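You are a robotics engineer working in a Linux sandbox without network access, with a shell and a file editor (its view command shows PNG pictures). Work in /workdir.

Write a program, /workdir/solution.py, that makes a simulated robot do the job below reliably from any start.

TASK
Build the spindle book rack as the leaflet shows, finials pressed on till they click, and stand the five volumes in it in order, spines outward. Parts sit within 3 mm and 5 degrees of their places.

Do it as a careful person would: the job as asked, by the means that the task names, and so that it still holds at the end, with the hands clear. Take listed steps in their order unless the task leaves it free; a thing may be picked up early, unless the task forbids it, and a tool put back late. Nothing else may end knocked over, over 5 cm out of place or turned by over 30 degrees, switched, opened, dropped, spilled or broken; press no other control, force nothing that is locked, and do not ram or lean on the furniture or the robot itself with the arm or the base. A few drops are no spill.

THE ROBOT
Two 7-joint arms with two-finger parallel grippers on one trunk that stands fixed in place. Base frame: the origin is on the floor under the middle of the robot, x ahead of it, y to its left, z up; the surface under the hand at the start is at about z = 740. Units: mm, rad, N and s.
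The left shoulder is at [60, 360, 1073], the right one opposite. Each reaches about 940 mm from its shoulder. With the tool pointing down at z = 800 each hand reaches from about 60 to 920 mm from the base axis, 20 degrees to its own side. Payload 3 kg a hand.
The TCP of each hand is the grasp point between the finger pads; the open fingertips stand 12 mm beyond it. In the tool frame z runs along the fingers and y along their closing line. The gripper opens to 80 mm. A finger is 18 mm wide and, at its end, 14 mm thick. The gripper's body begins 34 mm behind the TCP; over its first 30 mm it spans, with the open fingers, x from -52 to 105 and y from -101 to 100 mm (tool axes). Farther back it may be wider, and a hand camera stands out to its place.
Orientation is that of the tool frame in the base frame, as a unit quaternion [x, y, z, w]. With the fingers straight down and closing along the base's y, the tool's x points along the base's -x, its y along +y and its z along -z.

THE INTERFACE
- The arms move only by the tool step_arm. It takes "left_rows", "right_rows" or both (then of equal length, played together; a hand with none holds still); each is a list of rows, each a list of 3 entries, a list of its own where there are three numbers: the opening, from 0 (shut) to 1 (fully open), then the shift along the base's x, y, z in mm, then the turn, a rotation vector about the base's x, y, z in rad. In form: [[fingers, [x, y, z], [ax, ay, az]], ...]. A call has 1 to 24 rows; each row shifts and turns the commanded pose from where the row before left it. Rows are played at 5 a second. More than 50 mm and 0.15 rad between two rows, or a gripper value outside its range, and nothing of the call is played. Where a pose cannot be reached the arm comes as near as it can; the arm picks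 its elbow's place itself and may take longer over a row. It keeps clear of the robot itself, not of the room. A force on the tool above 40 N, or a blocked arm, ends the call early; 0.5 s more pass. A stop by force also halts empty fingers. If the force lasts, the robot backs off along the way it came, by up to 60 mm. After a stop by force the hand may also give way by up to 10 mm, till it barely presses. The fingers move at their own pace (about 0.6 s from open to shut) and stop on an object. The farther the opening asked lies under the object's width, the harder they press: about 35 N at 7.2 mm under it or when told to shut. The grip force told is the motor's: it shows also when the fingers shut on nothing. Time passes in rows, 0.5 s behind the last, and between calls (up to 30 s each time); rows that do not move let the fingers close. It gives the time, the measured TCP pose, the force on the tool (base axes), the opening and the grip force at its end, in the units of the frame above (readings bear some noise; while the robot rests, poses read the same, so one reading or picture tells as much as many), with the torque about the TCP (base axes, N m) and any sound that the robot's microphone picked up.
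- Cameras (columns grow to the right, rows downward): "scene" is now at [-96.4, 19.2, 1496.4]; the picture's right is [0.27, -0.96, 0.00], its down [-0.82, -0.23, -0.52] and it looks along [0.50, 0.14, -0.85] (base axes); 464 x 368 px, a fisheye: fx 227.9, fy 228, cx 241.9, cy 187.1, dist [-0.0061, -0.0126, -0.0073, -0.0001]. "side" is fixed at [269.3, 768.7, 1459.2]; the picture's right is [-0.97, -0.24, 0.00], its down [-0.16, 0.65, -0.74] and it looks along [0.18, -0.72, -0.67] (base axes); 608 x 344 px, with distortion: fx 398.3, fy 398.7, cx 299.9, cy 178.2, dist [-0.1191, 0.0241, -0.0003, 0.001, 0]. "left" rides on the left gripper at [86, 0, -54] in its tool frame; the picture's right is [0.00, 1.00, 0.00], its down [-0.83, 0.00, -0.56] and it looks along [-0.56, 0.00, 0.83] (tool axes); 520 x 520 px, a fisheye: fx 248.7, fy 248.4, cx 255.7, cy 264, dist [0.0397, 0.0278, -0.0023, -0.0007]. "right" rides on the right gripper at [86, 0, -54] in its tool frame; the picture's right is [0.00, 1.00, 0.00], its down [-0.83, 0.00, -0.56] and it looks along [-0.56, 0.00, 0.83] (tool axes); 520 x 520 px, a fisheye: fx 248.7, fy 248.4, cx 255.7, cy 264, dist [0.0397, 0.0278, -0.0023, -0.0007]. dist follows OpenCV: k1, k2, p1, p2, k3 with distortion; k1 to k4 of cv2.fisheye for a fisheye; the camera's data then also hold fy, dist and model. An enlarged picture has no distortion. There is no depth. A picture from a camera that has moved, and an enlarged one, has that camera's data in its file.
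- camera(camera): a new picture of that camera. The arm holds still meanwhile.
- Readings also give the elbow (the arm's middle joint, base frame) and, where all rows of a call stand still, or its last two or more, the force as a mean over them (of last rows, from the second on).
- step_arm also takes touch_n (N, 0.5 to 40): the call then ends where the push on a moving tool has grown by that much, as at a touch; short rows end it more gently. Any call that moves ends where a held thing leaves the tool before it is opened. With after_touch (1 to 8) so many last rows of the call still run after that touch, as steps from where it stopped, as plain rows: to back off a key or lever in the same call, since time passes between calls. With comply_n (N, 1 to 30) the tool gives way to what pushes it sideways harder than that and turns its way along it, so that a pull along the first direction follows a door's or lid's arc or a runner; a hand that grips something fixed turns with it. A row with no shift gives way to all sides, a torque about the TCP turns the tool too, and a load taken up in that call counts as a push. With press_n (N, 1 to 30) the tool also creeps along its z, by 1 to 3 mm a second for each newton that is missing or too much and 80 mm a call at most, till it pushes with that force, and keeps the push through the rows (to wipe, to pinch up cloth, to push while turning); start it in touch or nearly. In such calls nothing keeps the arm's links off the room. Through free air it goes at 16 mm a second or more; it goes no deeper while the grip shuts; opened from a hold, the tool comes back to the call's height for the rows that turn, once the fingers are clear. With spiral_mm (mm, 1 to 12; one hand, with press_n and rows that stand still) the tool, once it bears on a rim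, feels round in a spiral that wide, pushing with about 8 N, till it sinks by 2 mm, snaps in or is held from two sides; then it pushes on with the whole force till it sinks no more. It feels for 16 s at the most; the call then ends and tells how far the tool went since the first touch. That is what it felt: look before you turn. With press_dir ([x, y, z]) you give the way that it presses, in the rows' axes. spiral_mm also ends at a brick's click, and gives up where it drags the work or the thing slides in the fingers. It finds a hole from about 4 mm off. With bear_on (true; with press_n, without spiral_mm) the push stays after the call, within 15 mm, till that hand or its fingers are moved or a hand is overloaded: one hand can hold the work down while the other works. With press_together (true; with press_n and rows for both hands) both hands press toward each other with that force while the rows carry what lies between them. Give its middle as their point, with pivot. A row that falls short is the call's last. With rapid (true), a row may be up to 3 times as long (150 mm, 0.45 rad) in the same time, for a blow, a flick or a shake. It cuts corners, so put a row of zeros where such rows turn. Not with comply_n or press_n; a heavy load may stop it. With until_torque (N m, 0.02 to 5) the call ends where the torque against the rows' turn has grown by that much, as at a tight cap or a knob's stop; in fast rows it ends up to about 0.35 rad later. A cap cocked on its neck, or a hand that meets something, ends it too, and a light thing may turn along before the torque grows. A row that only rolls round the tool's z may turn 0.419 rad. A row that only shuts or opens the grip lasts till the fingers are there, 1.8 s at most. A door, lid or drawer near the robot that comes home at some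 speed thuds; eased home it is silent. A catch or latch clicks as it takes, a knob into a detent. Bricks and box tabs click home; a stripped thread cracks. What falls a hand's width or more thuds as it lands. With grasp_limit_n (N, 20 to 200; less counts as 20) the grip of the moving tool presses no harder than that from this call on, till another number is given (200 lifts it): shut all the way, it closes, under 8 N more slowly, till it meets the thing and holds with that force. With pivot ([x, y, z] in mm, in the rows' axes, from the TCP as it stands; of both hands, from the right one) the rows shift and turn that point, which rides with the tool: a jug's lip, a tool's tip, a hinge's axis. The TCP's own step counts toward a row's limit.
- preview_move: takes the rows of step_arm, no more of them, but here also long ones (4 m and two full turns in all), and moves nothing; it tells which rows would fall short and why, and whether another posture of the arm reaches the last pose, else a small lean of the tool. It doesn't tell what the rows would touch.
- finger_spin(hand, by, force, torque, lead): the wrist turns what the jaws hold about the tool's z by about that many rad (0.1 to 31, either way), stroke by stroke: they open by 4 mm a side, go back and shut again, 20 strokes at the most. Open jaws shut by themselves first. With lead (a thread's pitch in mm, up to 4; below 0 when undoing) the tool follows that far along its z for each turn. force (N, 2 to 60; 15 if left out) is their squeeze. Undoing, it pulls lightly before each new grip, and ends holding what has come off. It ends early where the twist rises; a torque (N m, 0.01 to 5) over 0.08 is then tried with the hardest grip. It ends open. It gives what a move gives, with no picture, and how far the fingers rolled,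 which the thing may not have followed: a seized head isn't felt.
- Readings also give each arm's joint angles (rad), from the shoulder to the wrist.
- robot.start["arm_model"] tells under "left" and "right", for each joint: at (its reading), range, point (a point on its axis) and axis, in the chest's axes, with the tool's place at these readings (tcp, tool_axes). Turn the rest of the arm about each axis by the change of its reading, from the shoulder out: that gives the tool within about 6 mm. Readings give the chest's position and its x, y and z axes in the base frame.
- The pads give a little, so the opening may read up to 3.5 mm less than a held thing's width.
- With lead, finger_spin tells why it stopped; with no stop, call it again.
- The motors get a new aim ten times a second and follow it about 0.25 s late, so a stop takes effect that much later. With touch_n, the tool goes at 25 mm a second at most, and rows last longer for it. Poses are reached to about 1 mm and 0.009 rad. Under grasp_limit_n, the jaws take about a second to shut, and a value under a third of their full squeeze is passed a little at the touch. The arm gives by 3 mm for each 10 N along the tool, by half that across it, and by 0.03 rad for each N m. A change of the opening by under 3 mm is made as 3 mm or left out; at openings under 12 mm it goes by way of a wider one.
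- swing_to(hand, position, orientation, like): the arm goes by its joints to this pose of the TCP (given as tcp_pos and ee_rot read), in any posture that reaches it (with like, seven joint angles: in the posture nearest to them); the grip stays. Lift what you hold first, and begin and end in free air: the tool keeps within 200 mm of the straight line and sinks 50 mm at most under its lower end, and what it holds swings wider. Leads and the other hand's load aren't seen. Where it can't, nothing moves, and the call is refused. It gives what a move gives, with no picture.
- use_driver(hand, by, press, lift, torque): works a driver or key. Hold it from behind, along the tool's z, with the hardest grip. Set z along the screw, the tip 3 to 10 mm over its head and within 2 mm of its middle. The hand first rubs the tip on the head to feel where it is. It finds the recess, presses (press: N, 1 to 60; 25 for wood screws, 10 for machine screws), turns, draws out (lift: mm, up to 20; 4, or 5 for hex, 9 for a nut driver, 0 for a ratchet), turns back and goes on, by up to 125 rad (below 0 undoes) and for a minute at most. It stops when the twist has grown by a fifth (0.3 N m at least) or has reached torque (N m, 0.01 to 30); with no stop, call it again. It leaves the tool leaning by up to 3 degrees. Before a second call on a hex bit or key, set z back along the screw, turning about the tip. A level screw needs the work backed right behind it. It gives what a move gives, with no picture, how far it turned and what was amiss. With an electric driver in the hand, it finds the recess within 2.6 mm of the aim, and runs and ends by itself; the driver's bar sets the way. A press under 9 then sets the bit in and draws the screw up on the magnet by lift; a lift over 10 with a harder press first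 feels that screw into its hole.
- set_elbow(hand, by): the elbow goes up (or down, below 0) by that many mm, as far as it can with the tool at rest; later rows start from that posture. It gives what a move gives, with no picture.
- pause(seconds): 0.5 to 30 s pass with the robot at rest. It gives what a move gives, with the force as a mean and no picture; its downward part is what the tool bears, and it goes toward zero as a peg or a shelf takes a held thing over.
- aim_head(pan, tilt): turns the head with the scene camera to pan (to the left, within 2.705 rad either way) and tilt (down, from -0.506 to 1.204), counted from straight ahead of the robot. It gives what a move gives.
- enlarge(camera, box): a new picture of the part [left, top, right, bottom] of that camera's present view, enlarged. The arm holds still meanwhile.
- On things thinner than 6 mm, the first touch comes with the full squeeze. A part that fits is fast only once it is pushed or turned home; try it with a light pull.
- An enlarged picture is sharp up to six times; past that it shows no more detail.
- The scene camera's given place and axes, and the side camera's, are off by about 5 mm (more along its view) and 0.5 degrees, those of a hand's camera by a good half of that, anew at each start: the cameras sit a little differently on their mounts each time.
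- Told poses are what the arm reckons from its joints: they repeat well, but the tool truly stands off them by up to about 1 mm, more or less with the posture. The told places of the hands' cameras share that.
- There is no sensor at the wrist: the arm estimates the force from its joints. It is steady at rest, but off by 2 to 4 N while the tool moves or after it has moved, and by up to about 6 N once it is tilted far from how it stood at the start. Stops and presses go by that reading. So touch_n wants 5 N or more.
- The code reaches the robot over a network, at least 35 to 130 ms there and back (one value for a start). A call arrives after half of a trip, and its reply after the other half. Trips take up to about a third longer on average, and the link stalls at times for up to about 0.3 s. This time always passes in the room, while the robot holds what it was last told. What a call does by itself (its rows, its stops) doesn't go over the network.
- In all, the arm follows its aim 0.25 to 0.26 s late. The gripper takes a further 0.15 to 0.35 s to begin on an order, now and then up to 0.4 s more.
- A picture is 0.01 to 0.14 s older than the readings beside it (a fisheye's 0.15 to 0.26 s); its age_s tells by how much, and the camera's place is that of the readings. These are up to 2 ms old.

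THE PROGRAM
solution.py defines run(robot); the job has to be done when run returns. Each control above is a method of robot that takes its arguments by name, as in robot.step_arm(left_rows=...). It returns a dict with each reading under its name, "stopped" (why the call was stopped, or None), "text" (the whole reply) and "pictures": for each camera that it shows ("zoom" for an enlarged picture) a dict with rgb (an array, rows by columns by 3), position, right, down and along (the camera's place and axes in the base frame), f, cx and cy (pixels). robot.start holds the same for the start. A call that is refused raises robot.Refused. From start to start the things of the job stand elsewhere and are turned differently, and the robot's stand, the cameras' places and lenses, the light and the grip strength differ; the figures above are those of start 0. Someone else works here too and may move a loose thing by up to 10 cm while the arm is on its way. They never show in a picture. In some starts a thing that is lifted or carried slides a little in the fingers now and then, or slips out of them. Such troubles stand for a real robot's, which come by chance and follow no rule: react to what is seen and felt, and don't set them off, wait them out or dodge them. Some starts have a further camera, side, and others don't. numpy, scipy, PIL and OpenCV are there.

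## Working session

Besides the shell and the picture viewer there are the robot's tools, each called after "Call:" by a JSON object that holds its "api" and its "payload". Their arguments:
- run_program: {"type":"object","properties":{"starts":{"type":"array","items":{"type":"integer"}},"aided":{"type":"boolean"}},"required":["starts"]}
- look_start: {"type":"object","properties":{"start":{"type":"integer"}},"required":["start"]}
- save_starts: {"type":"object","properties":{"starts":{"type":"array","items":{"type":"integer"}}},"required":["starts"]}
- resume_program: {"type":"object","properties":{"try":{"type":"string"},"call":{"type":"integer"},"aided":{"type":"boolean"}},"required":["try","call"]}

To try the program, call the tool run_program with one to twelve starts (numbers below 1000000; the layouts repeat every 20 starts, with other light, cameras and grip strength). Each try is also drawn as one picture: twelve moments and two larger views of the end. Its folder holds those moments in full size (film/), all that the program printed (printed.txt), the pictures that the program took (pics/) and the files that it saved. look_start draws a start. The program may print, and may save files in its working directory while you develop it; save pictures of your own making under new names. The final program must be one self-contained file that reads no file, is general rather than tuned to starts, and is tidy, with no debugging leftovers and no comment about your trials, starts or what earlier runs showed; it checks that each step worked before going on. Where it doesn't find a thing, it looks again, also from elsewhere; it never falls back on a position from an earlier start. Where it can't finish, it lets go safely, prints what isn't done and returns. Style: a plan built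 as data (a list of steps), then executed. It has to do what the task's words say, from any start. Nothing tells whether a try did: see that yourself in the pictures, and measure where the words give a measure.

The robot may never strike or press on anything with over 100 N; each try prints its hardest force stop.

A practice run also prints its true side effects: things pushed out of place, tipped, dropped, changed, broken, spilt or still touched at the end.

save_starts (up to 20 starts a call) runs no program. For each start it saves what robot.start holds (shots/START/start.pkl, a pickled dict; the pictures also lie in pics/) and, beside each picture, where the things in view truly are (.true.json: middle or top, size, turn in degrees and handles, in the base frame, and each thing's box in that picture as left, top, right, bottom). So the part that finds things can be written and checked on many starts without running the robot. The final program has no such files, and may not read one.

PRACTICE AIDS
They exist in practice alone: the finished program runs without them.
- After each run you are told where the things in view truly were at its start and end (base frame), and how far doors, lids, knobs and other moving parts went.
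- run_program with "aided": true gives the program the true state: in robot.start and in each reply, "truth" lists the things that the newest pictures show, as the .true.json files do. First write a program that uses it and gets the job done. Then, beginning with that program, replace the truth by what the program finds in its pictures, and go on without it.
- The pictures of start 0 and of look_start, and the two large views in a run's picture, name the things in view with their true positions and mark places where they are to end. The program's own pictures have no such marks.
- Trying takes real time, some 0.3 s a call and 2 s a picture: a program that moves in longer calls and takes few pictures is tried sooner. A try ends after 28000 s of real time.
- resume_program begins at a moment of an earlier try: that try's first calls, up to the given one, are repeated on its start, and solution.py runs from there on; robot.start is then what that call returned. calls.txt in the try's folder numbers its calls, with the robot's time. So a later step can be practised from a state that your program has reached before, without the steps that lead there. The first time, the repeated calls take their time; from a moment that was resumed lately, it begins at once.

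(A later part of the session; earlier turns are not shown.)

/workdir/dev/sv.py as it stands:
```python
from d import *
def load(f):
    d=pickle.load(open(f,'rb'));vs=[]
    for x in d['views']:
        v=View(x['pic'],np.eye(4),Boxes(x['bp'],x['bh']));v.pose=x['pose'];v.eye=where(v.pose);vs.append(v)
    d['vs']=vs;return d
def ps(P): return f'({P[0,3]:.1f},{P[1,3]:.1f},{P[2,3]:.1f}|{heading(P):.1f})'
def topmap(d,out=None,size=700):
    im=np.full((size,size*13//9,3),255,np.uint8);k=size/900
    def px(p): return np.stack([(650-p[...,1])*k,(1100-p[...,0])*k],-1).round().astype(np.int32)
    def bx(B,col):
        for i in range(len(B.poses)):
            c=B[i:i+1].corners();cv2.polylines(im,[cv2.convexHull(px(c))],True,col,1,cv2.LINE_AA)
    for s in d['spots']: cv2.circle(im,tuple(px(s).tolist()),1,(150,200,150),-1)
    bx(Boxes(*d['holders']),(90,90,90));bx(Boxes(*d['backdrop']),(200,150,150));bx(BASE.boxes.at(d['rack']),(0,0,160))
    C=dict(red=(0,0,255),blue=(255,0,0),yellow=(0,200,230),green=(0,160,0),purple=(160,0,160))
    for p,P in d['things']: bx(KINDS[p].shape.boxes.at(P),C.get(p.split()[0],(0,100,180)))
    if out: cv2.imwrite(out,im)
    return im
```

Call:
{"api": "run_program", "payload": {"starts": [384,385,386,387,388,389,390,391,392,393,394,395], "aided": true}}

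```text
start 384: the program ran to its end; ended at 2672 s after 1742 calls; force stops 0; side effects: none; picture: runs/072_start384/film.png
truly, at the start (base frame, mm): rack base middle [531.0, 10.0, 757.0], turned -86.0 degrees; spindle middle [597.0, -169.0, 796.0], turned -6.0 degrees; spindle middle [592.0, -219.0, 796.0], turned -6.0 degrees; spindle middle [587.0, -268.0, 796.0], turned -6.0 degrees; spindle middle [582.0, -318.0, 796.0], turned -6.0 degrees; long rail middle [408.0, 46.0, 747.0], turned -85.0 degrees; short rail middle [321.0, 140.0, 747.0], turned 169.0 degrees; short rail middle [302.0, -346.0, 747.0], turned -7.0 degrees; divider middle [459.0, -204.0, 784.0], turned -90.0 degrees; divider middle [459.0, -252.0, 784.0], turned -90.0 degrees; divider middle [459.0, -300.0, 784.0], turned -90.0 degrees; divider middle [459.0, -348.0, 784.0], turned -90.0 degrees; red volume middle [557.0, 336.0, 817.0], turned -89.0 degrees; blue volume middle [424.0, 234.0, 817.0], turned -89.0 degrees; yellow volume middle [559.0, 270.0, 817.0], turned -89.0 degrees; green volume middle [561.0, 204.0, 817.0], turned -89.0 degrees
truly, at the end (base frame, mm): rack base middle [476.0, 15.0, 757.0], turned -85.0 degrees; spindle middle [523.0, 122.0, 808.0], turned 37.0 degrees; spindle middle [540.0, -82.0, 808.0], turned 17.0 degrees; spindle middle [411.0, 112.0, 808.0], turned 35.0 degrees; spindle middle [429.0, -92.0, 808.0], turned 16.0 degrees; long rail middle [532.0, 20.0, 839.0], turned -85.0 degrees; short rail middle [485.0, -86.0, 839.0], turned -85.0 degrees; short rail middle [467.0, 117.0, 839.0], turned -85.0 degrees; divider middle [463.0, 73.0, 796.0], turned -85.0 degrees; divider middle [466.0, 34.0, 796.0], turned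 -85.0 degrees; divider middle [469.0, -5.0, 796.0], turned -85.0 degrees; divider middle [473.0, -44.0, 796.0], turned -85.0 degrees; red volume middle [461.0, 93.0, 845.0], turned -85.0 degrees; blue volume middle [464.0, 55.0, 845.0], turned -85.0 degrees; yellow volume middle [466.0, 14.0, 845.0], turned -85.0 degrees; green volume middle [471.0, -23.0, 845.0], turned -85.0 degrees
off: 0 clicks 4 323 MB

start 385: the program ran to its end; ended at 1435 s after 959 calls; force stops 0; side effects: none; picture: runs/072_start385/film.png
truly, at the start (base frame, mm): rack base middle [717.0, 52.0, 757.0], turned -90.0 degrees; spindle middle [795.0, -110.0, 796.0], turned 0.0 degrees; spindle middle [795.0, -160.0, 796.0], turned 0.0 degrees; spindle middle [795.0, -210.0, 796.0], turned 0.0 degrees; spindle middle [795.0, -260.0, 796.0], turned 0.0 degrees; long rail middle [591.0, 9.0, 747.0], turned -91.0 degrees; short rail middle [486.0, 97.0, 747.0], turned -4.0 degrees; short rail middle [526.0, -152.0, 747.0], turned 93.0 degrees; divider middle [684.0, -135.0, 784.0], turned -91.0 degrees; divider middle [684.0, -183.0, 784.0], turned -91.0 degrees; divider middle [683.0, -231.0, 784.0], turned -91.0 degrees; divider middle [682.0, -279.0, 784.0], turned -91.0 degrees; red volume middle [763.0, 381.0, 817.0], turned -90.0 degrees; blue volume middle [627.0, 282.0, 817.0], turned -90.0 degrees; yellow volume middle [763.0, 315.0, 817.0], turned -90.0 degrees; green volume middle [763.0, 249.0, 817.0], turned -90.0 degrees
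truly, at the end (base frame, mm): rack base middle [697.0, 52.0, 757.0], turned -90.0 degrees; spindle middle [753.0, 154.0, 808.0], turned 46.0 degrees; spindle middle [754.0, -49.0, 808.0], turned 15.0 degrees; spindle middle [641.0, 154.0, 808.0], turned 31.0 degrees; spindle middle [642.0, -50.0, 808.0], turned 13.0 degrees; long rail middle [753.0, 53.0, 839.0], turned -90.0 degrees; short rail middle [698.0, -50.0, 839.0], turned -90.0 degrees; short rail middle [697.0, 155.0, 839.0], turned -90.0 degrees; divider middle [689.0, 112.0, 796.0], turned -90.0 degrees; divider middle [689.0, 72.0, 796.0], turned -90.0 degrees; divider middle [688.0, 32.0, 796.0], turned -90.0 degrees; divider middle [689.0, -7.0, 796.0], turned -90.0 degrees; red volume middle [689.0, 131.0, 845.0], turned -90.0 degrees; blue volume middle [690.0, 91.0, 845.0], turned -90.0 degrees; yellow volume middle [689.0, 53.0, 845.0], turned -90.0 degrees; green volume middle [689.0, 13.0, 845.0], turned -90.0 degrees
off: 0 clicks 4 314 MB

start 386: the program ran to its end; ended at 1893 s after 1252 calls; force stops 0; side effects: none; picture: runs/072_start386/film.png
truly, at the start (base frame, mm): rack base middle [582.0, 58.0, 757.0], turned -92.0 degrees; spindle middle [645.0, -110.0, 796.0], turned 0.0 degrees; spindle middle [645.0, -160.0, 796.0], turned 0.0 degrees; spindle middle [645.0, -210.0, 796.0], turned 0.0 degrees; spindle middle [645.0, -260.0, 796.0], turned 0.0 degrees; long rail middle [454.0, 96.0, 747.0], turned -101.0 degrees; short rail middle [383.0, 153.0, 747.0], turned -175.0 degrees; short rail middle [374.0, -89.0, 747.0], turned 49.0 degrees; divider middle [549.0, -152.0, 784.0], turned -94.0 degrees; divider middle [545.0, -200.0, 784.0],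 turned -94.0 degrees; divider middle [542.0, -248.0, 784.0], turned -94.0 degrees; divider middle [539.0, -296.0, 784.0], turned -94.0 degrees; red volume middle [605.0, 395.0, 817.0], turned -90.0 degrees; blue volume middle [469.0, 296.0, 817.0], turned -90.0 degrees; yellow volume middle [605.0, 329.0, 817.0], turned -90.0 degrees; green volume middle [605.0, 263.0, 817.0], turned -90.0 degrees
truly, at the end (base frame, mm): rack base middle [543.0, 59.0, 757.0], turned -91.0 degrees; spindle middle [601.0, 160.0, 808.0], turned 58.0 degrees; spindle middle [597.0, -44.0, 808.0], turned 14.0 degrees; spindle middle [489.0, 162.0, 808.0], turned 30.0 degrees; spindle middle [485.0, -41.0, 808.0], turned 30.0 degrees; long rail middle [600.0, 58.0, 839.0], turned -91.0 degrees; short rail middle [542.0, -43.0, 839.0], turned -91.0 degrees; short rail middle [546.0, 161.0, 839.0], turned -91.0 degrees; divider middle [537.0, 119.0, 796.0], turned -91.0 degrees; divider middle [535.0, 79.0, 796.0], turned -91.0 degrees; divider middle [534.0, 40.0, 796.0], turned -91.0 degrees; divider middle [534.0, 0.0, 796.0], turned -91.0 degrees; red volume middle [537.0, 139.0, 845.0], turned -91.0 degrees; blue volume middle [536.0, 100.0, 845.0], turned -91.0 degrees; yellow volume middle [536.0, 59.0, 845.0], turned -91.0 degrees; green volume middle [534.0, 22.0, 845.0], turned -91.0 degrees
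off: 0 clicks 4 313 MB

start 387: the program ran to its end; ended at 3549 s after 2569 calls; force stops 0; side effects: none; picture: runs/072_start387/film.png
truly, at the start (base frame, mm): rack base middle [516.0, 64.0, 757.0], turned -91.0 degrees; spindle middle [592.0, -97.0, 796.0], turned 0.0 degrees; spindle middle [593.0, -147.0, 796.0], turned 0.0 degrees; spindle middle [593.0, -197.0, 796.0], turned 0.0 degrees; spindle middle [593.0, -247.0, 796.0], turned 0.0 degrees; long rail middle [376.0, 34.0, 747.0], turned -89.0 degrees; short rail middle [330.0, 152.0, 747.0], turned 0.0 degrees; short rail middle [551.0, -326.0, 747.0], turned -81.0 degrees; divider middle [480.0, -101.0, 784.0], turned -90.0 degrees; divider middle [480.0, -149.0, 784.0], turned -90.0 degrees; divider middle [480.0, -197.0, 784.0], turned -90.0 degrees; divider middle [480.0, -245.0, 784.0], turned -90.0 degrees; red volume middle [549.0, 393.0, 817.0], turned -92.0 degrees; blue volume middle [410.0, 298.0, 817.0], turned -92.0 degrees; yellow volume middle [547.0, 327.0, 817.0], turned -92.0 degrees; green volume middle [545.0, 261.0, 817.0], turned -92.0 degrees
truly, at the end (base frame, mm): rack base middle [495.0, 64.0, 757.0], turned -91.0 degrees; spindle middle [553.0, 162.0, 809.0], turned 36.0 degrees; spindle middle [550.0, -41.0, 808.0], turned 13.0 degrees; spindle middle [441.0, 166.0, 808.0], turned 43.0 degrees; spindle middle [438.0, -37.0, 808.0], turned 29.0 degrees; long rail middle [551.0, 59.0, 840.0], turned -91.0 degrees; short rail middle [497.0, 163.0, 840.0], turned -93.0 degrees; short rail middle [494.0, -40.0, 839.0], turned -92.0 degrees; divider middle [489.0, 123.0, 796.0], turned -91.0 degrees; divider middle [488.0, 84.0, 796.0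], turned -91.0 degrees; divider middle [487.0, 44.0, 796.0], turned -91.0 degrees; divider middle [486.0, 5.0, 796.0], turned -91.0 degrees; red volume middle [548.0, 345.0, 792.0], turned -91.0 degrees; blue volume middle [410.0, 298.0, 817.0], turned -92.0 degrees; yellow volume middle [546.0, 280.0, 799.0], turned -91.0 degrees; green volume middle [544.0, 221.0, 808.0], turned -91.0 degrees
volume 1 <run_path>.Trouble: no red volume is to be seen
off: back left spindle:[2.5, 0.3, 1.0]t4 back right spindle:[2.5, 0.8, 0.0]t3 back rail:[4.0, 0.1, 1.0]t0 volume 1:[-203.5, 56.1, -53.0]t60 7 clicks 4 328 MB

start 388: the program ran to its end; ended at 1807 s after 1140 calls; force stops 0; side effects: none; picture: runs/072_start388/film.png
truly, at the start (base frame, mm): rack base middle [720.0, 34.0, 757.0], turned -93.0 degrees; spindle middle [777.0, -172.0, 796.0], turned 0.0 degrees; spindle middle [777.0, -222.0, 796.0], turned 0.0 degrees; spindle middle [777.0, -272.0, 796.0], turned 0.0 degrees; spindle middle [777.0, -322.0, 796.0], turned 0.0 degrees; long rail middle [590.0, 50.0, 747.0], turned -84.0 degrees; short rail middle [522.0, 94.0, 747.0], turned 12.0 degrees; short rail middle [510.0, -310.0, 747.0], turned -8.0 degrees; divider middle [654.0, -151.0, 784.0], turned -87.0 degrees; divider middle [656.0, -199.0, 784.0], turned -87.0 degrees; divider middle [658.0, -247.0, 784.0], turned -87.0 degrees; divider middle [661.0, -295.0, 784.0], turned -87.0 degrees; red volume middle [750.0, 340.0, 817.0], turned -92.0 degrees; blue volume middle [611.0, 244.0, 817.0], turned -92.0 degrees; yellow volume middle [748.0, 274.0, 817.0], turned -92.0 degrees; green volume middle [747.0, 208.0, 817.0], turned -92.0 degrees
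truly, at the end (base frame, mm): rack base middle [685.0, 37.0, 757.0], turned -93.0 degrees; spindle middle [746.0, 136.0, 808.0], turned 46.0 degrees; spindle middle [736.0, -68.0, 808.0], turned 11.0 degrees; spindle middle [634.0, 142.0, 808.0], turned 58.0 degrees; spindle middle [624.0, -62.0, 808.0], turned 27.0 degrees; long rail middle [741.0, 34.0, 839.0], turned -93.0 degrees; short rail middle [680.0, -65.0, 839.0], turned -93.0 degrees; short rail middle [690.0, 139.0, 839.0], turned -93.0 degrees; divider middle [680.0, 96.0, 796.0], turned -93.0 degrees; divider middle [677.0, 57.0, 796.0], turned -93.0 degrees; divider middle [675.0, 18.0, 796.0], turned -93.0 degrees; divider middle [673.0, -22.0, 796.0], turned -93.0 degrees; red volume middle [680.0, 118.0, 845.0], turned -93.0 degrees; blue volume middle [679.0, 77.0, 845.0], turned -93.0 degrees; yellow volume middle [676.0, 36.0, 845.0], turned -93.0 degrees; green volume middle [675.0, -1.0, 845.0], turned -93.0 degrees
off: 0 clicks 4 320 MB

start 389: the program ran to its end; ended at 1111 s after 503 calls; force stops 0; side effects: none; picture: runs/072_start389/film.png
truly, at the start (base frame, mm): rack base middle [543.0, 124.0, 757.0], turned 91.0 degrees; spindle middle [640.0, -100.0, 796.0], turned 1.0 degrees; spindle middle [641.0, -150.0, 796.0], turned 1.0 degrees; spindle middle [642.0, -200.0, 796.0], turned 1.0 degrees; spindle middle [643.0, -250.0, 796.0], turned 1.0 degrees; long rail middle [315.0, 135.0, 747.0], turned -87.0 degrees; short rail middle [409.0, 182.0, 747.0], turned 21.0 degrees; short rail middle [355.0, -95.0, 747.0], turned 94.0 degrees; divider middle [519.0, -58.0, 784.0], turned -88.0 degrees; divider middle [521.0, -106.0, 784.0], turned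 -88.0 degrees; divider middle [523.0, -154.0, 784.0], turned -88.0 degrees; divider middle [524.0, -202.0, 784.0], turned -88.0 degrees; red volume middle [613.0, 431.0, 817.0], turned -90.0 degrees; blue volume middle [477.0, 332.0, 817.0], turned -90.0 degrees; yellow volume middle [613.0, 365.0, 817.0], turned -90.0 degrees; green volume middle [613.0, 299.0, 817.0], turned -90.0 degrees
truly, at the end (base frame, mm): rack base middle [543.0, 124.0, 757.0], turned 91.0 degrees; spindle middle [694.0, -123.0, 749.0], turned -163.0 degrees; spindle middle [489.0, 21.0, 808.0], turned 31.0 degrees; spindle middle [485.0, 225.0, 808.0], turned 46.0 degrees; spindle middle [602.0, 23.0, 808.0], turned 16.0 degrees; long rail middle [315.0, 135.0, 747.0], turned -87.0 degrees; short rail middle [527.0, -370.0, 747.0], turned 180.0 degrees; short rail middle [355.0, -95.0, 747.0], turned 94.0 degrees; divider middle [553.0, 64.0, 796.0], turned -89.0 degrees; divider middle [551.0, 104.0, 796.0], turned -89.0 degrees; divider middle [551.0, 143.0, 796.0], turned -89.0 degrees; divider middle [550.0, 183.0, 796.0], turned -89.0 degrees; red volume middle [613.0, 431.0, 817.0], turned -90.0 degrees; blue volume middle [477.0, 332.0, 817.0], turned -90.0 degrees; yellow volume middle [613.0, 365.0, 817.0], turned -90.0 degrees; green volume middle [613.0, 299.0, 817.0], turned -90.0 degrees
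front right spindle <run_path>.Cramped: there is no room for the fingers behind the base
off: front right spindle:[0.5, 112.2, 0.0]t0 back rail:[15.0, 171.8, -92.0]t0 left rail:[-114.2, 191.8, -92.0]t0 right rail:[-317.2, 191.8, -92.0]t0 8 clicks 0 317 MB

start 390: the program ran to its end; ended at 1422 s after 959 calls; force stops 0; side effects: none; picture: runs/072_start390/film.png
truly, at the start (base frame, mm): rack base middle [675.0, 58.0, 757.0], turned -94.0 degrees; spindle middle [795.0, -110.0, 796.0], turned 0.0 degrees; spindle middle [795.0, -160.0, 796.0], turned 0.0 degrees; spindle middle [795.0, -210.0, 796.0], turned 0.0 degrees; spindle middle [795.0, -260.0, 796.0], turned 0.0 degrees; long rail middle [477.0, 43.0, 747.0], turned -99.0 degrees; short rail middle [546.0, 137.0, 747.0], turned 12.0 degrees; short rail middle [554.0, -26.0, 747.0], turned 5.0 degrees; divider middle [685.0, -113.0, 784.0], turned -90.0 degrees; divider middle [685.0, -161.0, 784.0], turned -90.0 degrees; divider middle [685.0, -209.0, 784.0], turned -90.0 degrees; divider middle [685.0, -257.0, 784.0], turned -90.0 degrees; red volume middle [763.0, 381.0, 817.0], turned -90.0 degrees; blue volume middle [627.0, 282.0, 817.0], turned -90.0 degrees; yellow volume middle [763.0, 315.0, 817.0], turned -90.0 degrees; green volume middle [763.0, 249.0, 817.0], turned -90.0 degrees
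truly, at the end (base frame, mm): rack base middle [675.0, 58.0, 757.0], turned -94.0 degrees; spindle middle [739.0, 155.0, 808.0], turned 42.0 degrees; spindle middle [724.0, -48.0, 808.0], turned 11.0 degrees; spindle middle [627.0, 163.0, 808.0], turned 26.0 degrees; spindle middle [612.0, -39.0, 808.0], turned 26.0 degrees; long rail middle [731.0, 54.0, 839.0], turned -94.0 degrees; short rail middle [669.0, -44.0, 839.0], turned -95.0 degrees; short rail middle [683.0, 160.0, 839.0], turned -94.0 degrees; divider middle [671.0, 117.0, 796.0], turned -94.0 degrees; divider middle [668.0, 78.0, 796.0], turned -94.0 degrees; divider middle [666.0, 39.0, 796.0], turned -94.0 degrees; divider middle [663.0, 0.0, 796.0], turned -94.0 degrees; red volume middle [673.0, 136.0, 845.0], turned -94.0 degrees; blue volume middle [672.0, 98.0, 845.0], turned -94.0 degrees; yellow volume middle [668.0, 58.0, 845.0], turned -94.0 degrees; green volume middle [664.0, 19.0, 845.0], turned -95.0 degrees
off: 0 clicks 4 315 MB

start 391: the program ran to its end; ended at 1497 s after 974 calls; force stops 0; side effects: none; picture: runs/072_start391/film.png
truly, at the start (base frame, mm): rack base middle [766.0, 12.0, 757.0], turned -95.0 degrees; spindle middle [845.0, -160.0, 796.0], turned 0.0 degrees; spindle middle [845.0, -210.0, 796.0], turned 0.0 degrees; spindle middle [845.0, -260.0, 796.0], turned 0.0 degrees; spindle middle [845.0, -310.0, 796.0], turned 0.0 degrees; long rail middle [634.0, -32.0, 747.0], turned -98.0 degrees; short rail middle [569.0, -101.0, 747.0], turned 179.0 degrees; short rail middle [506.0, 39.0, 747.0], turned -175.0 degrees; divider middle [740.0, -169.0, 784.0], turned -86.0 degrees; divider middle [744.0, -216.0, 784.0],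 turned -86.0 degrees; divider middle [747.0, -264.0, 784.0], turned -86.0 degrees; divider middle [750.0, -312.0, 784.0], turned -86.0 degrees; red volume middle [813.0, 331.0, 817.0], turned -90.0 degrees; blue volume middle [677.0, 232.0, 817.0], turned -90.0 degrees; yellow volume middle [813.0, 265.0, 817.0], turned -90.0 degrees; green volume middle [813.0, 199.0, 817.0], turned -90.0 degrees
truly, at the end (base frame, mm): rack base middle [735.0, 16.0, 757.0], turned -94.0 degrees; spindle middle [798.0, 113.0, 808.0], turned 40.0 degrees; spindle middle [783.0, -90.0, 808.0], turned 12.0 degrees; spindle middle [686.0, 121.0, 808.0], turned 41.0 degrees; spindle middle [671.0, -82.0, 808.0], turned 26.0 degrees; long rail middle [791.0, 12.0, 839.0], turned -94.0 degrees; short rail middle [728.0, -86.0, 839.0], turned -94.0 degrees; short rail middle [742.0, 117.0, 839.0], turned -94.0 degrees; divider middle [731.0, 75.0, 796.0], turned -94.0 degrees; divider middle [728.0, 36.0, 796.0], turned -94.0 degrees; divider middle [725.0, -3.0, 796.0], turned -94.0 degrees; divider middle [722.0, -43.0, 796.0], turned -94.0 degrees; red volume middle [731.0, 94.0, 845.0], turned -94.0 degrees; blue volume middle [730.0, 55.0, 845.0], turned -94.0 degrees; yellow volume middle [726.0, 17.0, 845.0], turned -94.0 degrees; green volume middle [723.0, -21.0, 845.0], turned -94.0 degrees
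off: 0 clicks 4 310 MB

start 392: the program ran to its end; ended at 795 s after 525 calls; force stops 0; side effects: none; picture: runs/072_start392/film.png
truly, at the start (base frame, mm): rack base middle [655.0, 65.0, 757.0], turned -81.0 degrees; spindle middle [745.0, -110.0, 796.0], turned 0.0 degrees; spindle middle [745.0, -160.0, 796.0], turned 0.0 degrees; spindle middle [745.0, -210.0, 796.0], turned 0.0 degrees; spindle middle [745.0, -260.0, 796.0], turned 0.0 degrees; long rail middle [535.0, 70.0, 747.0], turned -90.0 degrees; short rail middle [462.0, 146.0, 747.0], turned -12.0 degrees; short rail middle [457.0, -17.0, 747.0], turned 145.0 degrees; divider middle [601.0, -158.0, 784.0], turned -72.0 degrees; divider middle [616.0, -204.0, 784.0], turned -72.0 degrees; divider middle [631.0, -250.0, 784.0], turned -72.0 degrees; divider middle [646.0, -295.0, 784.0], turned -72.0 degrees; red volume middle [696.0, 397.0, 817.0], turned -88.0 degrees; blue volume middle [564.0, 293.0, 817.0], turned -88.0 degrees; yellow volume middle [698.0, 331.0, 817.0], turned -88.0 degrees; green volume middle [701.0, 265.0, 817.0], turned -88.0 degrees
truly, at the end (base frame, mm): rack base middle [655.0, 65.0, 757.0], turned -81.0 degrees; spindle middle [695.0, 175.0, 808.0], turned 41.0 degrees; spindle middle [725.0, -27.0, 808.0], turned 9.0 degrees; spindle middle [584.0, 157.0, 808.0], turned 24.0 degrees; spindle middle [615.0, -44.0, 808.0], turned 10.0 degrees; long rail middle [710.0, 74.0, 839.0], turned -81.0 degrees; short rail middle [462.0, 146.0, 747.0], turned -12.0 degrees; short rail middle [457.0, -17.0, 747.0], turned 145.0 degrees; divider middle [638.0, 122.0, 796.0], turned -81.0 degrees; divider middle [644.0, 84.0, 796.0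], turned -81.0 degrees; divider middle [650.0, 45.0, 796.0], turned -81.0 degrees; divider middle [656.0, 5.0, 796.0], turned -81.0 degrees; red volume middle [696.0, 397.0, 817.0], turned -88.0 degrees; blue volume middle [564.0, 293.0, 817.0], turned -88.0 degrees; yellow volume middle [698.0, 331.0, 817.0], turned -88.0 degrees; green volume middle [701.0, 265.0, 817.0], turned -88.0 degrees
back rail <run_path>.Trouble: the right hand finds no free way
off: left rail:[-8.7, -177.9, -92.0]t0 right rail:[-51.5, -208.3, -92.0]t0 volume 1:[-243.1, 100.4, -28.0]t0 volume 2:[-200.2, -46.2, -28.0]t0 6 clicks 0 317 MB

start 393: the program ran to its end; ended at 1702 s after 1055 calls; force stops 0; side effects: none; picture: runs/072_start393/film.png
truly, at the start (base frame, mm): rack base middle [577.0, 110.0, 757.0], turned -90.0 degrees; spindle middle [637.0, -81.0, 796.0], turned -4.0 degrees; spindle middle [634.0, -131.0, 796.0], turned -4.0 degrees; spindle middle [630.0, -181.0, 796.0], turned -4.0 degrees; spindle middle [627.0, -231.0, 796.0], turned -4.0 degrees; long rail middle [308.0, 47.0, 747.0], turned -90.0 degrees; short rail middle [435.0, 163.0, 747.0], turned -7.0 degrees; short rail middle [414.0, 28.0, 747.0], turned -116.0 degrees; divider middle [524.0, -73.0, 784.0], turned -90.0 degrees; divider middle [524.0, -121.0, 784.0], turned -90.0 degrees; divider middle [524.0, -169.0, 784.0], turned -90.0 degrees; divider middle [524.0, -217.0, 784.0], turned -90.0 degrees; red volume middle [613.0, 431.0, 817.0], turned -90.0 degrees; blue volume middle [477.0, 332.0, 817.0], turned -90.0 degrees; yellow volume middle [613.0, 365.0, 817.0], turned -90.0 degrees; green volume middle [613.0, 299.0, 817.0], turned -90.0 degrees
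truly, at the end (base frame, mm): rack base middle [549.0, 110.0, 757.0], turned -90.0 degrees; spindle middle [606.0, 212.0, 808.0], turned -45.0 degrees; spindle middle [606.0, 8.0, 808.0], turned 0.0 degrees; spindle middle [493.0, 212.0, 808.0], turned 46.0 degrees; spindle middle [494.0, 9.0, 808.0], turned 31.0 degrees; long rail middle [606.0, 110.0, 839.0], turned -90.0 degrees; short rail middle [550.0, 8.0, 839.0], turned -90.0 degrees; short rail middle [550.0, 212.0, 839.0], turned -90.0 degrees; divider middle [541.0, 169.0, 796.0], turned -90.0 degrees; divider middle [541.0, 130.0, 796.0], turned -90.0 degrees; divider middle [541.0, 90.0, 796.0], turned -90.0 degrees; divider middle [541.0, 51.0, 796.0], turned -90.0 degrees; red volume middle [541.0, 189.0, 845.0], turned -90.0 degrees; blue volume middle [542.0, 149.0, 845.0], turned -90.0 degrees; yellow volume middle [541.0, 109.0, 845.0], turned -90.0 degrees; green volume middle [543.0, 71.0, 845.0], turned -89.0 degrees
off: 0 clicks 4 318 MB

start 394: the program ran to its end; ended at 1771 s after 1110 calls; force stops 0; side effects: none; picture: runs/072_start394/film.png
truly, at the start (base frame, mm): rack base middle [573.0, 81.0, 757.0], turned -96.0 degrees; spindle middle [637.0, -129.0, 796.0], turned 2.0 degrees; spindle middle [639.0, -179.0, 796.0], turned 2.0 degrees; spindle middle [640.0, -229.0, 796.0], turned 2.0 degrees; spindle middle [641.0, -279.0, 796.0], turned 2.0 degrees; long rail middle [323.0, 95.0, 747.0], turned -94.0 degrees; short rail middle [401.0, 148.0, 747.0], turned -8.0 degrees; short rail middle [384.0, -250.0, 747.0], turned 73.0 degrees; divider middle [539.0, -121.0, 784.0], turned -91.0 degrees; divider middle [538.0, -169.0, 784.0], turned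 -91.0 degrees; divider middle [537.0, -217.0, 784.0], turned -91.0 degrees; divider middle [536.0, -265.0, 784.0], turned -91.0 degrees; red volume middle [601.0, 401.0, 817.0], turned -90.0 degrees; blue volume middle [465.0, 302.0, 817.0], turned -90.0 degrees; yellow volume middle [601.0, 335.0, 817.0], turned -90.0 degrees; green volume middle [600.0, 269.0, 817.0], turned -90.0 degrees
truly, at the end (base frame, mm): rack base middle [553.0, 83.0, 757.0], turned -96.0 degrees; spindle middle [619.0, 179.0, 808.0], turned 41.0 degrees; spindle middle [600.0, -23.0, 808.0], turned 25.0 degrees; spindle middle [508.0, 190.0, 808.0], turned 40.0 degrees; spindle middle [488.0, -13.0, 808.0], turned 40.0 degrees; long rail middle [610.0, 78.0, 839.0], turned -95.0 degrees; short rail middle [544.0, -18.0, 839.0], turned -95.0 degrees; short rail middle [564.0, 185.0, 839.0], turned -96.0 degrees; divider middle [551.0, 143.0, 796.0], turned -96.0 degrees; divider middle [548.0, 104.0, 796.0], turned -96.0 degrees; divider middle [543.0, 65.0, 796.0], turned -96.0 degrees; divider middle [540.0, 25.0, 796.0], turned -95.0 degrees; red volume middle [552.0, 162.0, 845.0], turned -96.0 degrees; blue volume middle [549.0, 124.0, 845.0], turned -96.0 degrees; yellow volume middle [544.0, 83.0, 845.0], turned -96.0 degrees; green volume middle [541.0, 46.0, 845.0], turned -96.0 degrees
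off: 0 clicks 4 310 MB

start 395: the program ran to its end; ended at 1669 s after 1013 calls; force stops 0; side effects: none; picture: runs/072_start395/film.png
truly, at the start (base frame, mm): rack base middle [710.0, 170.0, 757.0], turned -90.0 degrees; spindle middle [798.0, 4.0, 796.0], turned -2.0 degrees; spindle middle [796.0, -46.0, 796.0], turned -2.0 degrees; spindle middle [794.0, -96.0, 796.0], turned -2.0 degrees; spindle middle [792.0, -146.0, 796.0], turned -2.0 degrees; long rail middle [811.0, 188.0, 747.0], turned 90.0 degrees; short rail middle [523.0, 296.0, 747.0], turned 13.0 degrees; short rail middle [640.0, -266.0, 747.0], turned -155.0 degrees; divider middle [694.0, 7.0, 784.0], turned -89.0 degrees; divider middle [694.0, -41.0, 784.0], turned -89.0 degrees; divider middle [695.0, -89.0, 784.0], turned -89.0 degrees; divider middle [695.0, -137.0, 784.0], turned -89.0 degrees; red volume middle [763.0, 481.0, 817.0], turned -90.0 degrees; blue volume middle [627.0, 382.0, 817.0], turned -90.0 degrees; yellow volume middle [763.0, 415.0, 817.0], turned -90.0 degrees; green volume middle [763.0, 349.0, 817.0], turned -90.0 degrees
truly, at the end (base frame, mm): rack base middle [515.0, 171.0, 757.0], turned -91.0 degrees; spindle middle [573.0, 271.0, 808.0], turned 29.0 degrees; spindle middle [569.0, 67.0, 808.0], turned 14.0 degrees; spindle middle [457.0, 70.0, 808.0], turned 29.0 degrees; spindle middle [461.0, 274.0, 808.0], turned 44.0 degrees; long rail middle [571.0, 169.0, 839.0], turned 88.0 degrees; short rail middle [518.0, 273.0, 839.0], turned -91.0 degrees; short rail middle [513.0, 68.0, 839.0], turned -91.0 degrees; divider middle [509.0, 230.0, 796.0], turned -91.0 degrees; divider middle [507.0, 190.0, 796.0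], turned -91.0 degrees; divider middle [506.0, 151.0, 796.0], turned -91.0 degrees; divider middle [506.0, 112.0, 796.0], turned -91.0 degrees; red volume middle [508.0, 250.0, 845.0], turned -91.0 degrees; blue volume middle [509.0, 211.0, 845.0], turned -91.0 degrees; yellow volume middle [506.0, 170.0, 845.0], turned -91.0 degrees; green volume middle [506.0, 131.0, 845.0], turned -91.0 degrees
off: 0 clicks 4 311 MB
```

```bash
cd /workdir; grep -vE 'lift_elbow|swing_back|-> True  $|re_rack' runs/072_start392/log.txt | sed -n '/install back rail/,$p' | cut -c1-330 | head -36; echo; grep -nE '!!|search |-> M|install|grasp|push|relocate|STOP|room|draw' runs/072_start389/log.txt | sed -n '/back left spindle/,$p' | cut -c1-170 | head -40
```

```text
#403 install back rail
 #403 grasp long rail(530.2,-489.5,741.1|-15.0) Way[right c12.3 [559.0, -497.0, 757.0] yaw-15 lean[-0.0, -15.0] rel0.0]
  resting @409 s0.84 d[-3.3, -0.3, 0.5] r[0.0, 0.0, 0.0]
  -> None gap17.4 
 #413 bring right back rail
  #417 watch_rack right
   load @419 s0.87 d[0.0, 0.1, -2.2] r[-0.0, -0.0, -0.0] T[-0.2, 2.7, 1.4] y0 t0
  -> Way[right c8.2 [705.0, 103.0, 860.0] yaw99 lean[-0.0, -15.0] rel12]  
 #419 aim right back rail Way[right c8.2 [705.0, 103.0, 860.0] yaw99 lean[-0.0, -15.0] rel12]
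  load @423 s0.78 d[-0.0, -0.0, 0.9] r[0.0, -0.0, -0.0] T[-0.2, 3.3, -0.0] y0 t0
  load @426 s0.81 d[0.0, 0.0, 0.7] r[0.0, -0.0, 0.0] T[-0.5, 2.6, -0.9] y0 t1
  load @429 s0.79 d[-0.0, 0.0, 0.1] r[-0.0, -0.0, 0.0] T[-0.4, 2.6, -1.0] y-0 t0
 #429 insert right Way[right c8.2 [705.0, 103.0, 860.0] yaw99 lean[-0.0, -15.0] rel12]
   #431 step_arm {'touch_n': 14} STOP stopped in row 7 (right hand): the force on the tool changed by as much as was asked; the commanded pose now lies on the row's line, as far along as the tool got SOUND None 
  load @433 s0.89 d[0.1, 0.2, -0.3] r[-0.0, -0.8, -0.0] T[-0.3, 2.8, -0.5] y-0 t0
   #435 step_arm {'touch_n': 14} STOP stopped in row 7 (right hand): the force on the tool changed by as much as was asked; the commanded pose now lies on the row's line, as far along as the tool got SOUND None 
  load @437 s0.88 d[0.3, -0.0, -0.2] r[0.0, -0.7, -0.0] T[-0.6, 2.7, -0.1] y0 t1
   #439 step_arm {'touch_n': 14} STOP stopped in row 7 (right hand): the force on the tool changed by as much as was asked; the commanded pose now lies on the row's line, as far along as the tool got SOUND None 
  load @441 s0.84 d[0.4, 0.1, -0.6] r[-0.0, -0.9, -0.0] T[0.1, 2.1, -0.6] y-0 t1
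   #443 step_arm {'touch_n': 14} STOP stopped in row 7 (right hand): the force on the tool changed by as much as was asked; the commanded pose now lies on the row's line, as far along as the tool got SOUND None 
  load @445 s0.83 d[0.5, -0.1, 0.2] r[-0.0, -1.0, 0.0] T[-0.6, 2.4, -0.9] y-0 t1
  load @449 s0.84 d[2.1, 0.0, -3.4] r[-0.0, -7.7, 0.0] T[0.4, 0.6, 0.1] y0 t7
   #450 OFF right d[0.5, 1.6, 5.7] r[-0.2, 0.1, -0.3] q [0.47, 1.1, 0.27, 0.89, -0.19, 1.15, -1.06] plan [0.6, 1.08, 0.0, 0.89, 0.06, 1.15, -1.15] time_s: 660.8 left_tcp_pos: [160.2, 720.4, 1019.9] left_ee_rot: [-0.61, 0.793, -0.001, 0.003] left_contact_force: [-0.8, -0.5, 0.7] left_ft_torque: [-
  load @453 s0.78 d[0.8, 0.1, -2.5] r[-0.0, -6.0, -0.0] T[-0.2, 1.8, -0.8] y0 t6
   #454 OFF right d[-0.4, 0.9, 6.4] r[-0.1, -0.0, -0.1] q [0.53, 1.13, 0.22, 0.81, -0.24, 1.23, -1.02] plan [0.63, 1.12, -0.0, 0.81, -0.03, 1.23, -1.09] time_s: 665.5 left_tcp_pos: [160.1, 720.4, 1019.9] left_ee_rot: [-0.61, 0.793, -0.001, 0.003] left_contact_force: [-0.8, -0.6, 0.6] left_ft_torque: [-
  load @457 s0.70 d[1.6, -0.1, -1.9] r[0.0, -5.6, -0.0] T[0.5, 0.9, -1.7] y-0 t6
   #458 OFF right d[0.3, 3.1, 5.8] r[0.1, 0.1, 0.1] q [0.58, 1.33, 0.27, 0.45, -0.38, 1.45, -1.0] plan [0.66, 1.28, -0.02, 0.62, -0.1, 1.41, -1.06] time_s: 670.6 left_tcp_pos: [160.0, 720.5, 1019.9] left_ee_rot: [-0.61, 0.793, -0.001, 0.003] left_contact_force: [-0.9, 0.3, 0.9] left_ft_torque: [-0
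   #460 UNREACHED right (703.8,105.1,865.2|-81.1) -> (706.8,106.7,856.8|-81.0) q0 [0.58, 1.33, 0.27, 0.45, -0.38, 1.45, -1.0] q [0.58, 1.32, 0.27, 0.46, -0.38, 1.45, -1.0] plan [0.66, 1.25, -0.01, 0.62, -0.11, 1.38, -1.05] .0, 1.0, 0.0], [0.0, 0.0, 1.0]] head pan, tilt: [0.07, 0.646]
  !! the right arm does not reach that far
 !! the right arm does not reach that far
#460 recover 0
#463 install back rail
 #463 bring right back rail
  #463 set_down Way[right c0.0 [556.0, -497.0, 757.0] yaw-15 lean[-0.0, -15.0] rel0.0]
   !! the right hand finds no free way
  !! the right hand finds no free way

106:#265 install back left spindle
107: #265 grasp spindle(640.5,-101.6,748.0|91.3) Way[right c3.2 [640.0, -102.0, 835.0] yaw31 lean[0.0, 0.0] rel0.0]
111:   #277 step_arm {} STOP stopped in row 4 (right hand): the held thing left the tool; the commanded pose is now the measured one SOUND None 
112:  !! the spindle slipped out of the jaws
113: !! the spindle slipped out of the jaws
118: #284 search spindle(639.8,-100.4,854.2|31.5) 110
122:   -> M(680.8,-76.5,748.7|-145.5) s0.69t90 M(675.2,-79.8,760.4|113.1) s0.57t98 M(702.4,-160.2,750.7|-73.5) s0.43t90  (13s)
123:  search @322 s0.67 d[-1.4, -1.0, 0.2] r[-0.5, 0.4, -0.0]
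124:#322 install back left spindle
125: #322 grasp spindle(641.6,-151.6,748.0|91.3) Way[right c3.1 [642.0, -152.0, 835.0] yaw16 lean[0.0, 0.0] rel0.0]
147:#354 install back right spindle
148: #354 grasp spindle(642.7,-201.6,748.0|91.3) Way[right c3.5 [643.0, -202.0, 835.0] yaw16 lean[0.0, 0.0] rel0.0]
168:#383 install front left spindle
169: #383 grasp spindle(643.9,-251.6,748.0|91.3) Way[right c3.3 [644.0, -252.0, 835.0] yaw16 lean[0.0, 0.0] rel0.0]
189:#412 install front right spindle
194: #412 make_room
195:  #412 roomy_pose
199:  #412 relocate short rail(409.7,182.4,739.1|111.4) Way[right c4.3 [390.0, 233.0, 754.0] yaw111 lean[0.0, 0.0] rel0.0] Way[right c3.8 [530.0, -424.0, 754.0] yaw-90 le
200:   #412 grasp short rail(409.7,182.4,739.1|111.4) Way[right c4.3 [390.0, 233.0, 754.0] yaw111 lean[0.0, 0.0] rel0.0]
210:  #435 draw_rack (513.0,122.5,739.8|91.3)
211:   !! there is no room for the fingers behind the base
212:  !! there is no room for the fingers behind the base
213: !! there is no room for the fingers behind the base
218:#442 install front right spindle
223: #442 make_room
224:  #442 roomy_pose
230:  #442 draw_rack (512.9,122.1,739.8|91.2)
231:   !! there is no room for the fingers behind the base
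232:  !! there is no room for the fingers behind the base
233: !! there is no room for the fingers behind the base
238:#446 install front right spindle
243: #446 make_room
244:  #446 roomy_pose
250:  #446 draw_rack (532.8,124.6,739.8|91.1)
251:   !! there is no room for the fingers behind the base
252:  !! there is no room for the fingers behind the base
253: !! there is no room for the fingers behind the base
258:#450 install front right spindle
263: #450 make_room
264:  #450 roomy_pose
```

```bash
cd /workdir; grep -nE 'long rail|resting' runs/072_start392/log.txt | head -8 | cut -c1-200; dev/py dev/r.py 072_start392 409 423 433
```

```text
20: #146 detour long rail(535.7,69.2,740.0|89.9) back rail
22: #146 relocate long rail(535.7,69.2,740.0|89.9) Way[right c4.2 [536.0, 69.0, 754.0] yaw90 lean[0.0, 0.0] rel0.0] Way[right c1.2 [530.0, -490.0, 754.0] yaw-15 lean[0.0, 0.0] rel0.0]
23:  #146 grasp long rail(535.7,69.2,740.0|89.9) Way[right c4.2 [536.0, 69.0, 754.0] yaw90 lean[0.0, 0.0] rel0.0]
24:   resting @152 s0.86 d[1.0, 0.8, -0.0] r[0.0, 0.0, 0.1]
28:   resting @168 s0.77 d[0.0, 0.5, 1.1] r[0.0, 0.0, 0.0]
31:  resting @174 s0.92 d[-0.4, 0.8, 0.4] r[0.0, 0.0, -0.2]
52:  resting @203 s0.91 d[-0.3, 0.2, 0.2] r[0.0, 0.0, -0.2]
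73:  resting @232 s0.88 d[-0.6, 0.3, 0.3] r[0.0, 0.0, -0.1]
```

View /workdir/tmp/o.png

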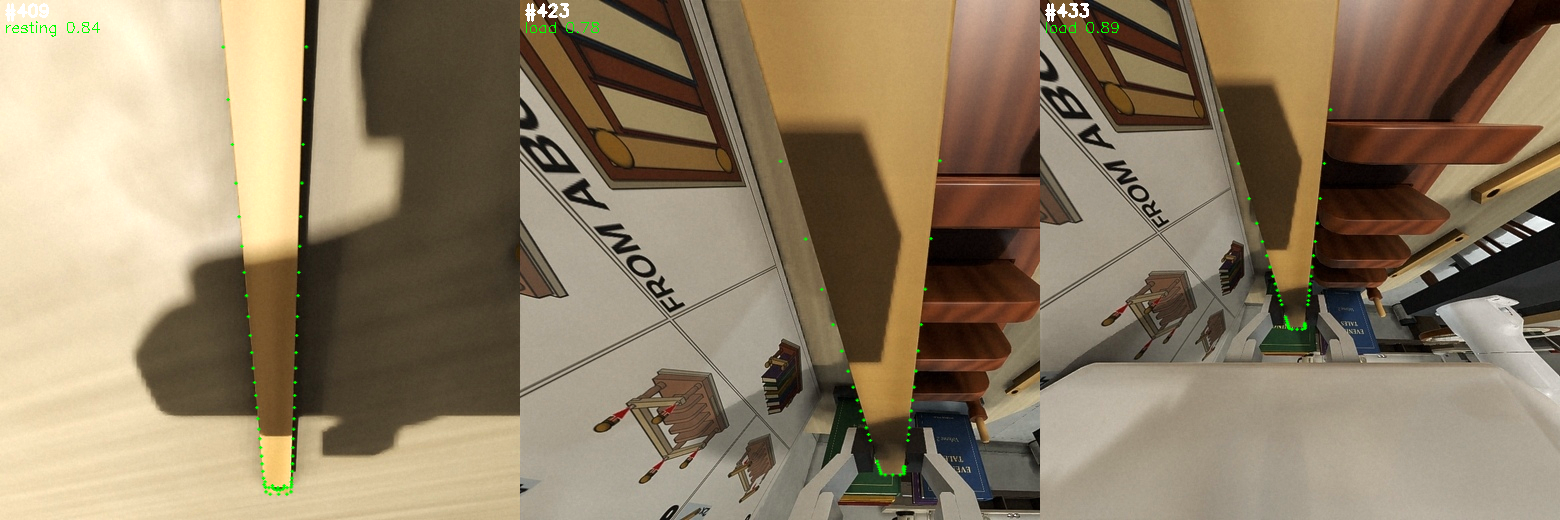

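```bash
cd /workdir; cat dev/src/32_fit.py; cat dev/rails.py
```

```text
def edge_steps(view, spots, normals, contrasts, reach, keep=6):
    """The strongest steps in colour across each edge: how far out they lie (pixels) and their weights."""
    half = int(np.clip(reach.max(), 6, 70))
    offsets = np.arange(-half - 2, half + 3)
    line = spots[:, None] + offsets[:, None] * normals[:, None]
    along = normals[:, None, ::-1] * (1, -1)
    colours = np.mean([view.sample(line + aside * along) for aside in (-2, 0, 2)], 0)
    steps = colours[:, :-2] - colours[:, 2:]
    size = length(steps * (1, 2, 2))
    known = contrasts.any(1)[:, None]
    score = np.where(known, np.maximum(np.einsum("nki,ni->nk", steps, contrasts), 0) + 0.25 * size, 0.6 * size)
    before, peak, after = score[:, :-2], score[:, 1:-1], score[:, 2:]
    places = offsets[2:-2] + np.clip(0.5 * (before - after) / np.minimum(before - 2 * peak + after, -1e-6), -0.5, 0.5)
    weights = peak ** 2 / (peak ** 2 + 0.09 ** 2) * (0.6 + 0.4 * np.minimum(peak / 0.4, 1))
    weights *= (peak >= before) & (peak > after) & (np.abs(places) < reach[:, None])
    order = np.argsort(-weights, 1)[:, :keep]
    return np.take_along_axis(places, order, 1), np.take_along_axis(weights, order, 1)


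def gather(staging, guess, spread):
    """For every edge that shows: how the unknowns move it, the steps found near it, and how big a mm is there."""
    sightings = staging(guess * spread)
    nudged = [staging((guess + 0.01 * e) * spread) for e in np.eye(len(spread))]
    found = []
    for k, (view, shape, pose, screens) in enumerate(sightings):
        edges = shape.outline(where(inverse(pose)))
        local = moved(edges, pose)
        points = apply(view.pose, local[:, 0])
        shown = view.covers(points) & ~screens.hide(points, view.eye)
        shown &= length(np.cross(local[:, 1], unit(local[:, 0]))) > 0.25
        if shown.sum() >= 4:
            edges, local = edges[shown], local[shown]
            spots = pixels(view.lens, local[:, 0])
            normals = unit(pixels(view.lens, local[:, 0] + 0.1 * local[:, 1]) - spots)[:, ::-1] * (1, -1)
            outward = pixels(view.lens, local[:, 0] + 0.1 * local[:, 2]) - spots
            normals *= np.where((normals * outward).sum(1) < 0, -1, 1)[:, None]
            slopes = np.stack([((pixels(view.lens, apply(other[k][2], edges[:, 0])) - spots) * normals).sum(1) * 100
                               for other in nudged], 1)
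            found.append((view, spots, normals, edges[:, 5], slopes, view.lens["f"] / length(local[:, 0])))
    return found


def adjust(staging, spread):
    """The unknowns that best lay the staged shapes' edges on the pictures, and the share of the edges that are then
    met. staging(unknowns) lists (view, shape, its pose in the camera's frame, what may hide it);
    spread tells how far each unknown is likely to lie from 0."""
    guess, support = np.zeros(len(spread)), 0.0
    for width, tries in ((1.0, 700), (0.25, 60)):
        found = gather(staging, guess, spread)
        if not found:
            break
        steps = [edge_steps(view, spots, normals, contrasts, 2.6 * width * length(slopes) + 4)
                 for view, spots, normals, contrasts, slopes, _ in found]
        places, weights = (np.concatenate(part).astype(np.float32) for part in zip(*steps))
        contrasts, slopes, scales = (np.concatenate([f[k] for f in found]) for k in (3, 4, 5))
        fine = np.maximum(0.7, 0.3 * scales)
        trust = min(0.5, 40 * len(found) / len(places))

        def meet(changes, blur):
            misses = places - (changes @ slopes.T).astype(np.float32)[..., None]
            return misses, weights * np.exp(-0.5 * (misses / blur[:, None].astype(np.float32)) ** 2)

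        def merit(changes, blur):
            met = meet(changes, blur)[1].max(-1)
            return trust * np.log(met + 0.15).sum(1) - 0.5 * ((guess + changes) ** 2).sum(1)

        changes = np.random.default_rng(0).normal(0, width, (tries, len(spread))) * (np.arange(tries) > 0)[:, None]
        rough = np.hypot(fine, 0.2 * width * length(slopes))
        changes = changes[np.argsort(-merit(changes, rough))[:8]]
        for share in (1, 1, 0.7, 0.7, 0.45, 0.45, 0.25, 0.25, 0.1, 0.1, 0, 0, 0):
            blur = fine + share * (rough - fine)
            misses, met = meet(changes, blur)
            met = trust * met / (met.sum(-1, keepdims=True) + 0.15) / blur[:, None] ** 2
            system = np.einsum("sn,ni,nj->sij", met.sum(-1), slopes, slopes, optimize=True) + np.eye(len(spread))
            changes += np.linalg.solve(system, ((met * misses).sum(-1) @ slopes - guess - changes)[..., None])[..., 0]
        change = changes[np.argmax(merit(changes, fine))]
        guess = guess + change
        known = contrasts.any(1)
        support = float(meet(change[None], 2 * fine)[1].max(-1)[0, known].sum() / max(known.sum(), 12))
    return guess * spread, support


SEEN, GLIMPSED = 0.55, 0.4  # the support from which on a shape counts as found, and as being where it should be


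@dataclass
class Match:
    """A pose for a shape, and the share of its edges that the pictures bear out."""
    pose: np.ndarray
    support: float


def best(matches):
    return max(matches, key=lambda match: match.support, default=Match(np.eye(4), 0.0))


def ranked(matches):
    return sorted(matches, key=lambda match: -match.support)


def fit(shape, pose, views, spread, screens=Boxes()):
    """Moves a shape onto what the views show. spread holds its doubt: mm along, and degrees about, its own axes."""
    spread = np.r_[spread[:3], np.radians(spread[3:])]
    free = np.eye(6)[spread > 0]
    cameras = [(view, inverse(view.pose) @ pose, view.blinds + screens) for view in views]

    def staging(unknowns):
        change = nudge(unknowns @ free)
        return [(view, shape, seen @ change, hiding) for view, seen, hiding in cameras]

    unknowns, support = adjust(staging, spread[spread > 0])
    return Match(pose @ nudge(unknowns @ free), support)


def refit(shape, pose, views, spread, starts, screens=Boxes()):
    """Fits a shape that is most likely still at this pose, but may have moved: about as far as one of the starts."""
    steady = fit(shape, pose, views, np.minimum(spread, (0.8, 0.8, 0.8, 0.4, 0.4, 0.4)), screens)
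    shifted = max((fit(shape, pose @ start, views, spread, screens) for start in starts),
                  key=lambda match: match.support - (distance(match.pose, pose) + angle(match.pose, pose) / 2) / 200)
    return shifted if shifted.support > steady.support + 0.04 else steady


import glob,re,sys
for f in sorted(sum((glob.glob(f'/workdir/runs/{a}*/log.txt') for a in sys.argv[1:]),[])):
    L=open(f).read().split('\n');name=''
    for i,l in enumerate(L):
        m=re.search(r' aim (\w+) (left|right|back) rail Way.*\] yaw(\S+) lean(\S+ \S+) rel(\d+)',l)
        if m:name=f'{m[1][0]} {m[2]:5} y{m[3]:>4} rel{m[5]}'
        elif ' aim ' in l:name=''
        if name and ' insert ' in l:
            o=[];pre=re.search(r'T(\[.*?\])',L[i-2]);pr=re.search(r'T(\[.*?\])',L[i-1])
            for k in L[i+1:i+14]:
                if 'STOP stopped' in k:o.append('S')
                m=re.search(r'(load|inspect) @\d+ s(\S+) d\[(\S+), (\S+), (\S+)\] r\[(\S+), (\S+), (\S+)\] T\[(\S+), (\S+), (\S+)\] y\S+ t(\d+)',k)
                if m:o.append(f'{m[1][0]}:dz{m[5]} ry{m[7]} Tz{m[11]} t{m[12]}')
                if m and m[1]=='inspect':break
            try: dx=float(pre[1][1:].split(',')[0])-float(pr[1][1:].split(',')[0])
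            except: dx=9
            if 'back' not in name or 'S' in o:print(f.split('/')[-2][-3:],name,f'{dx:4.1f}',*o)
```

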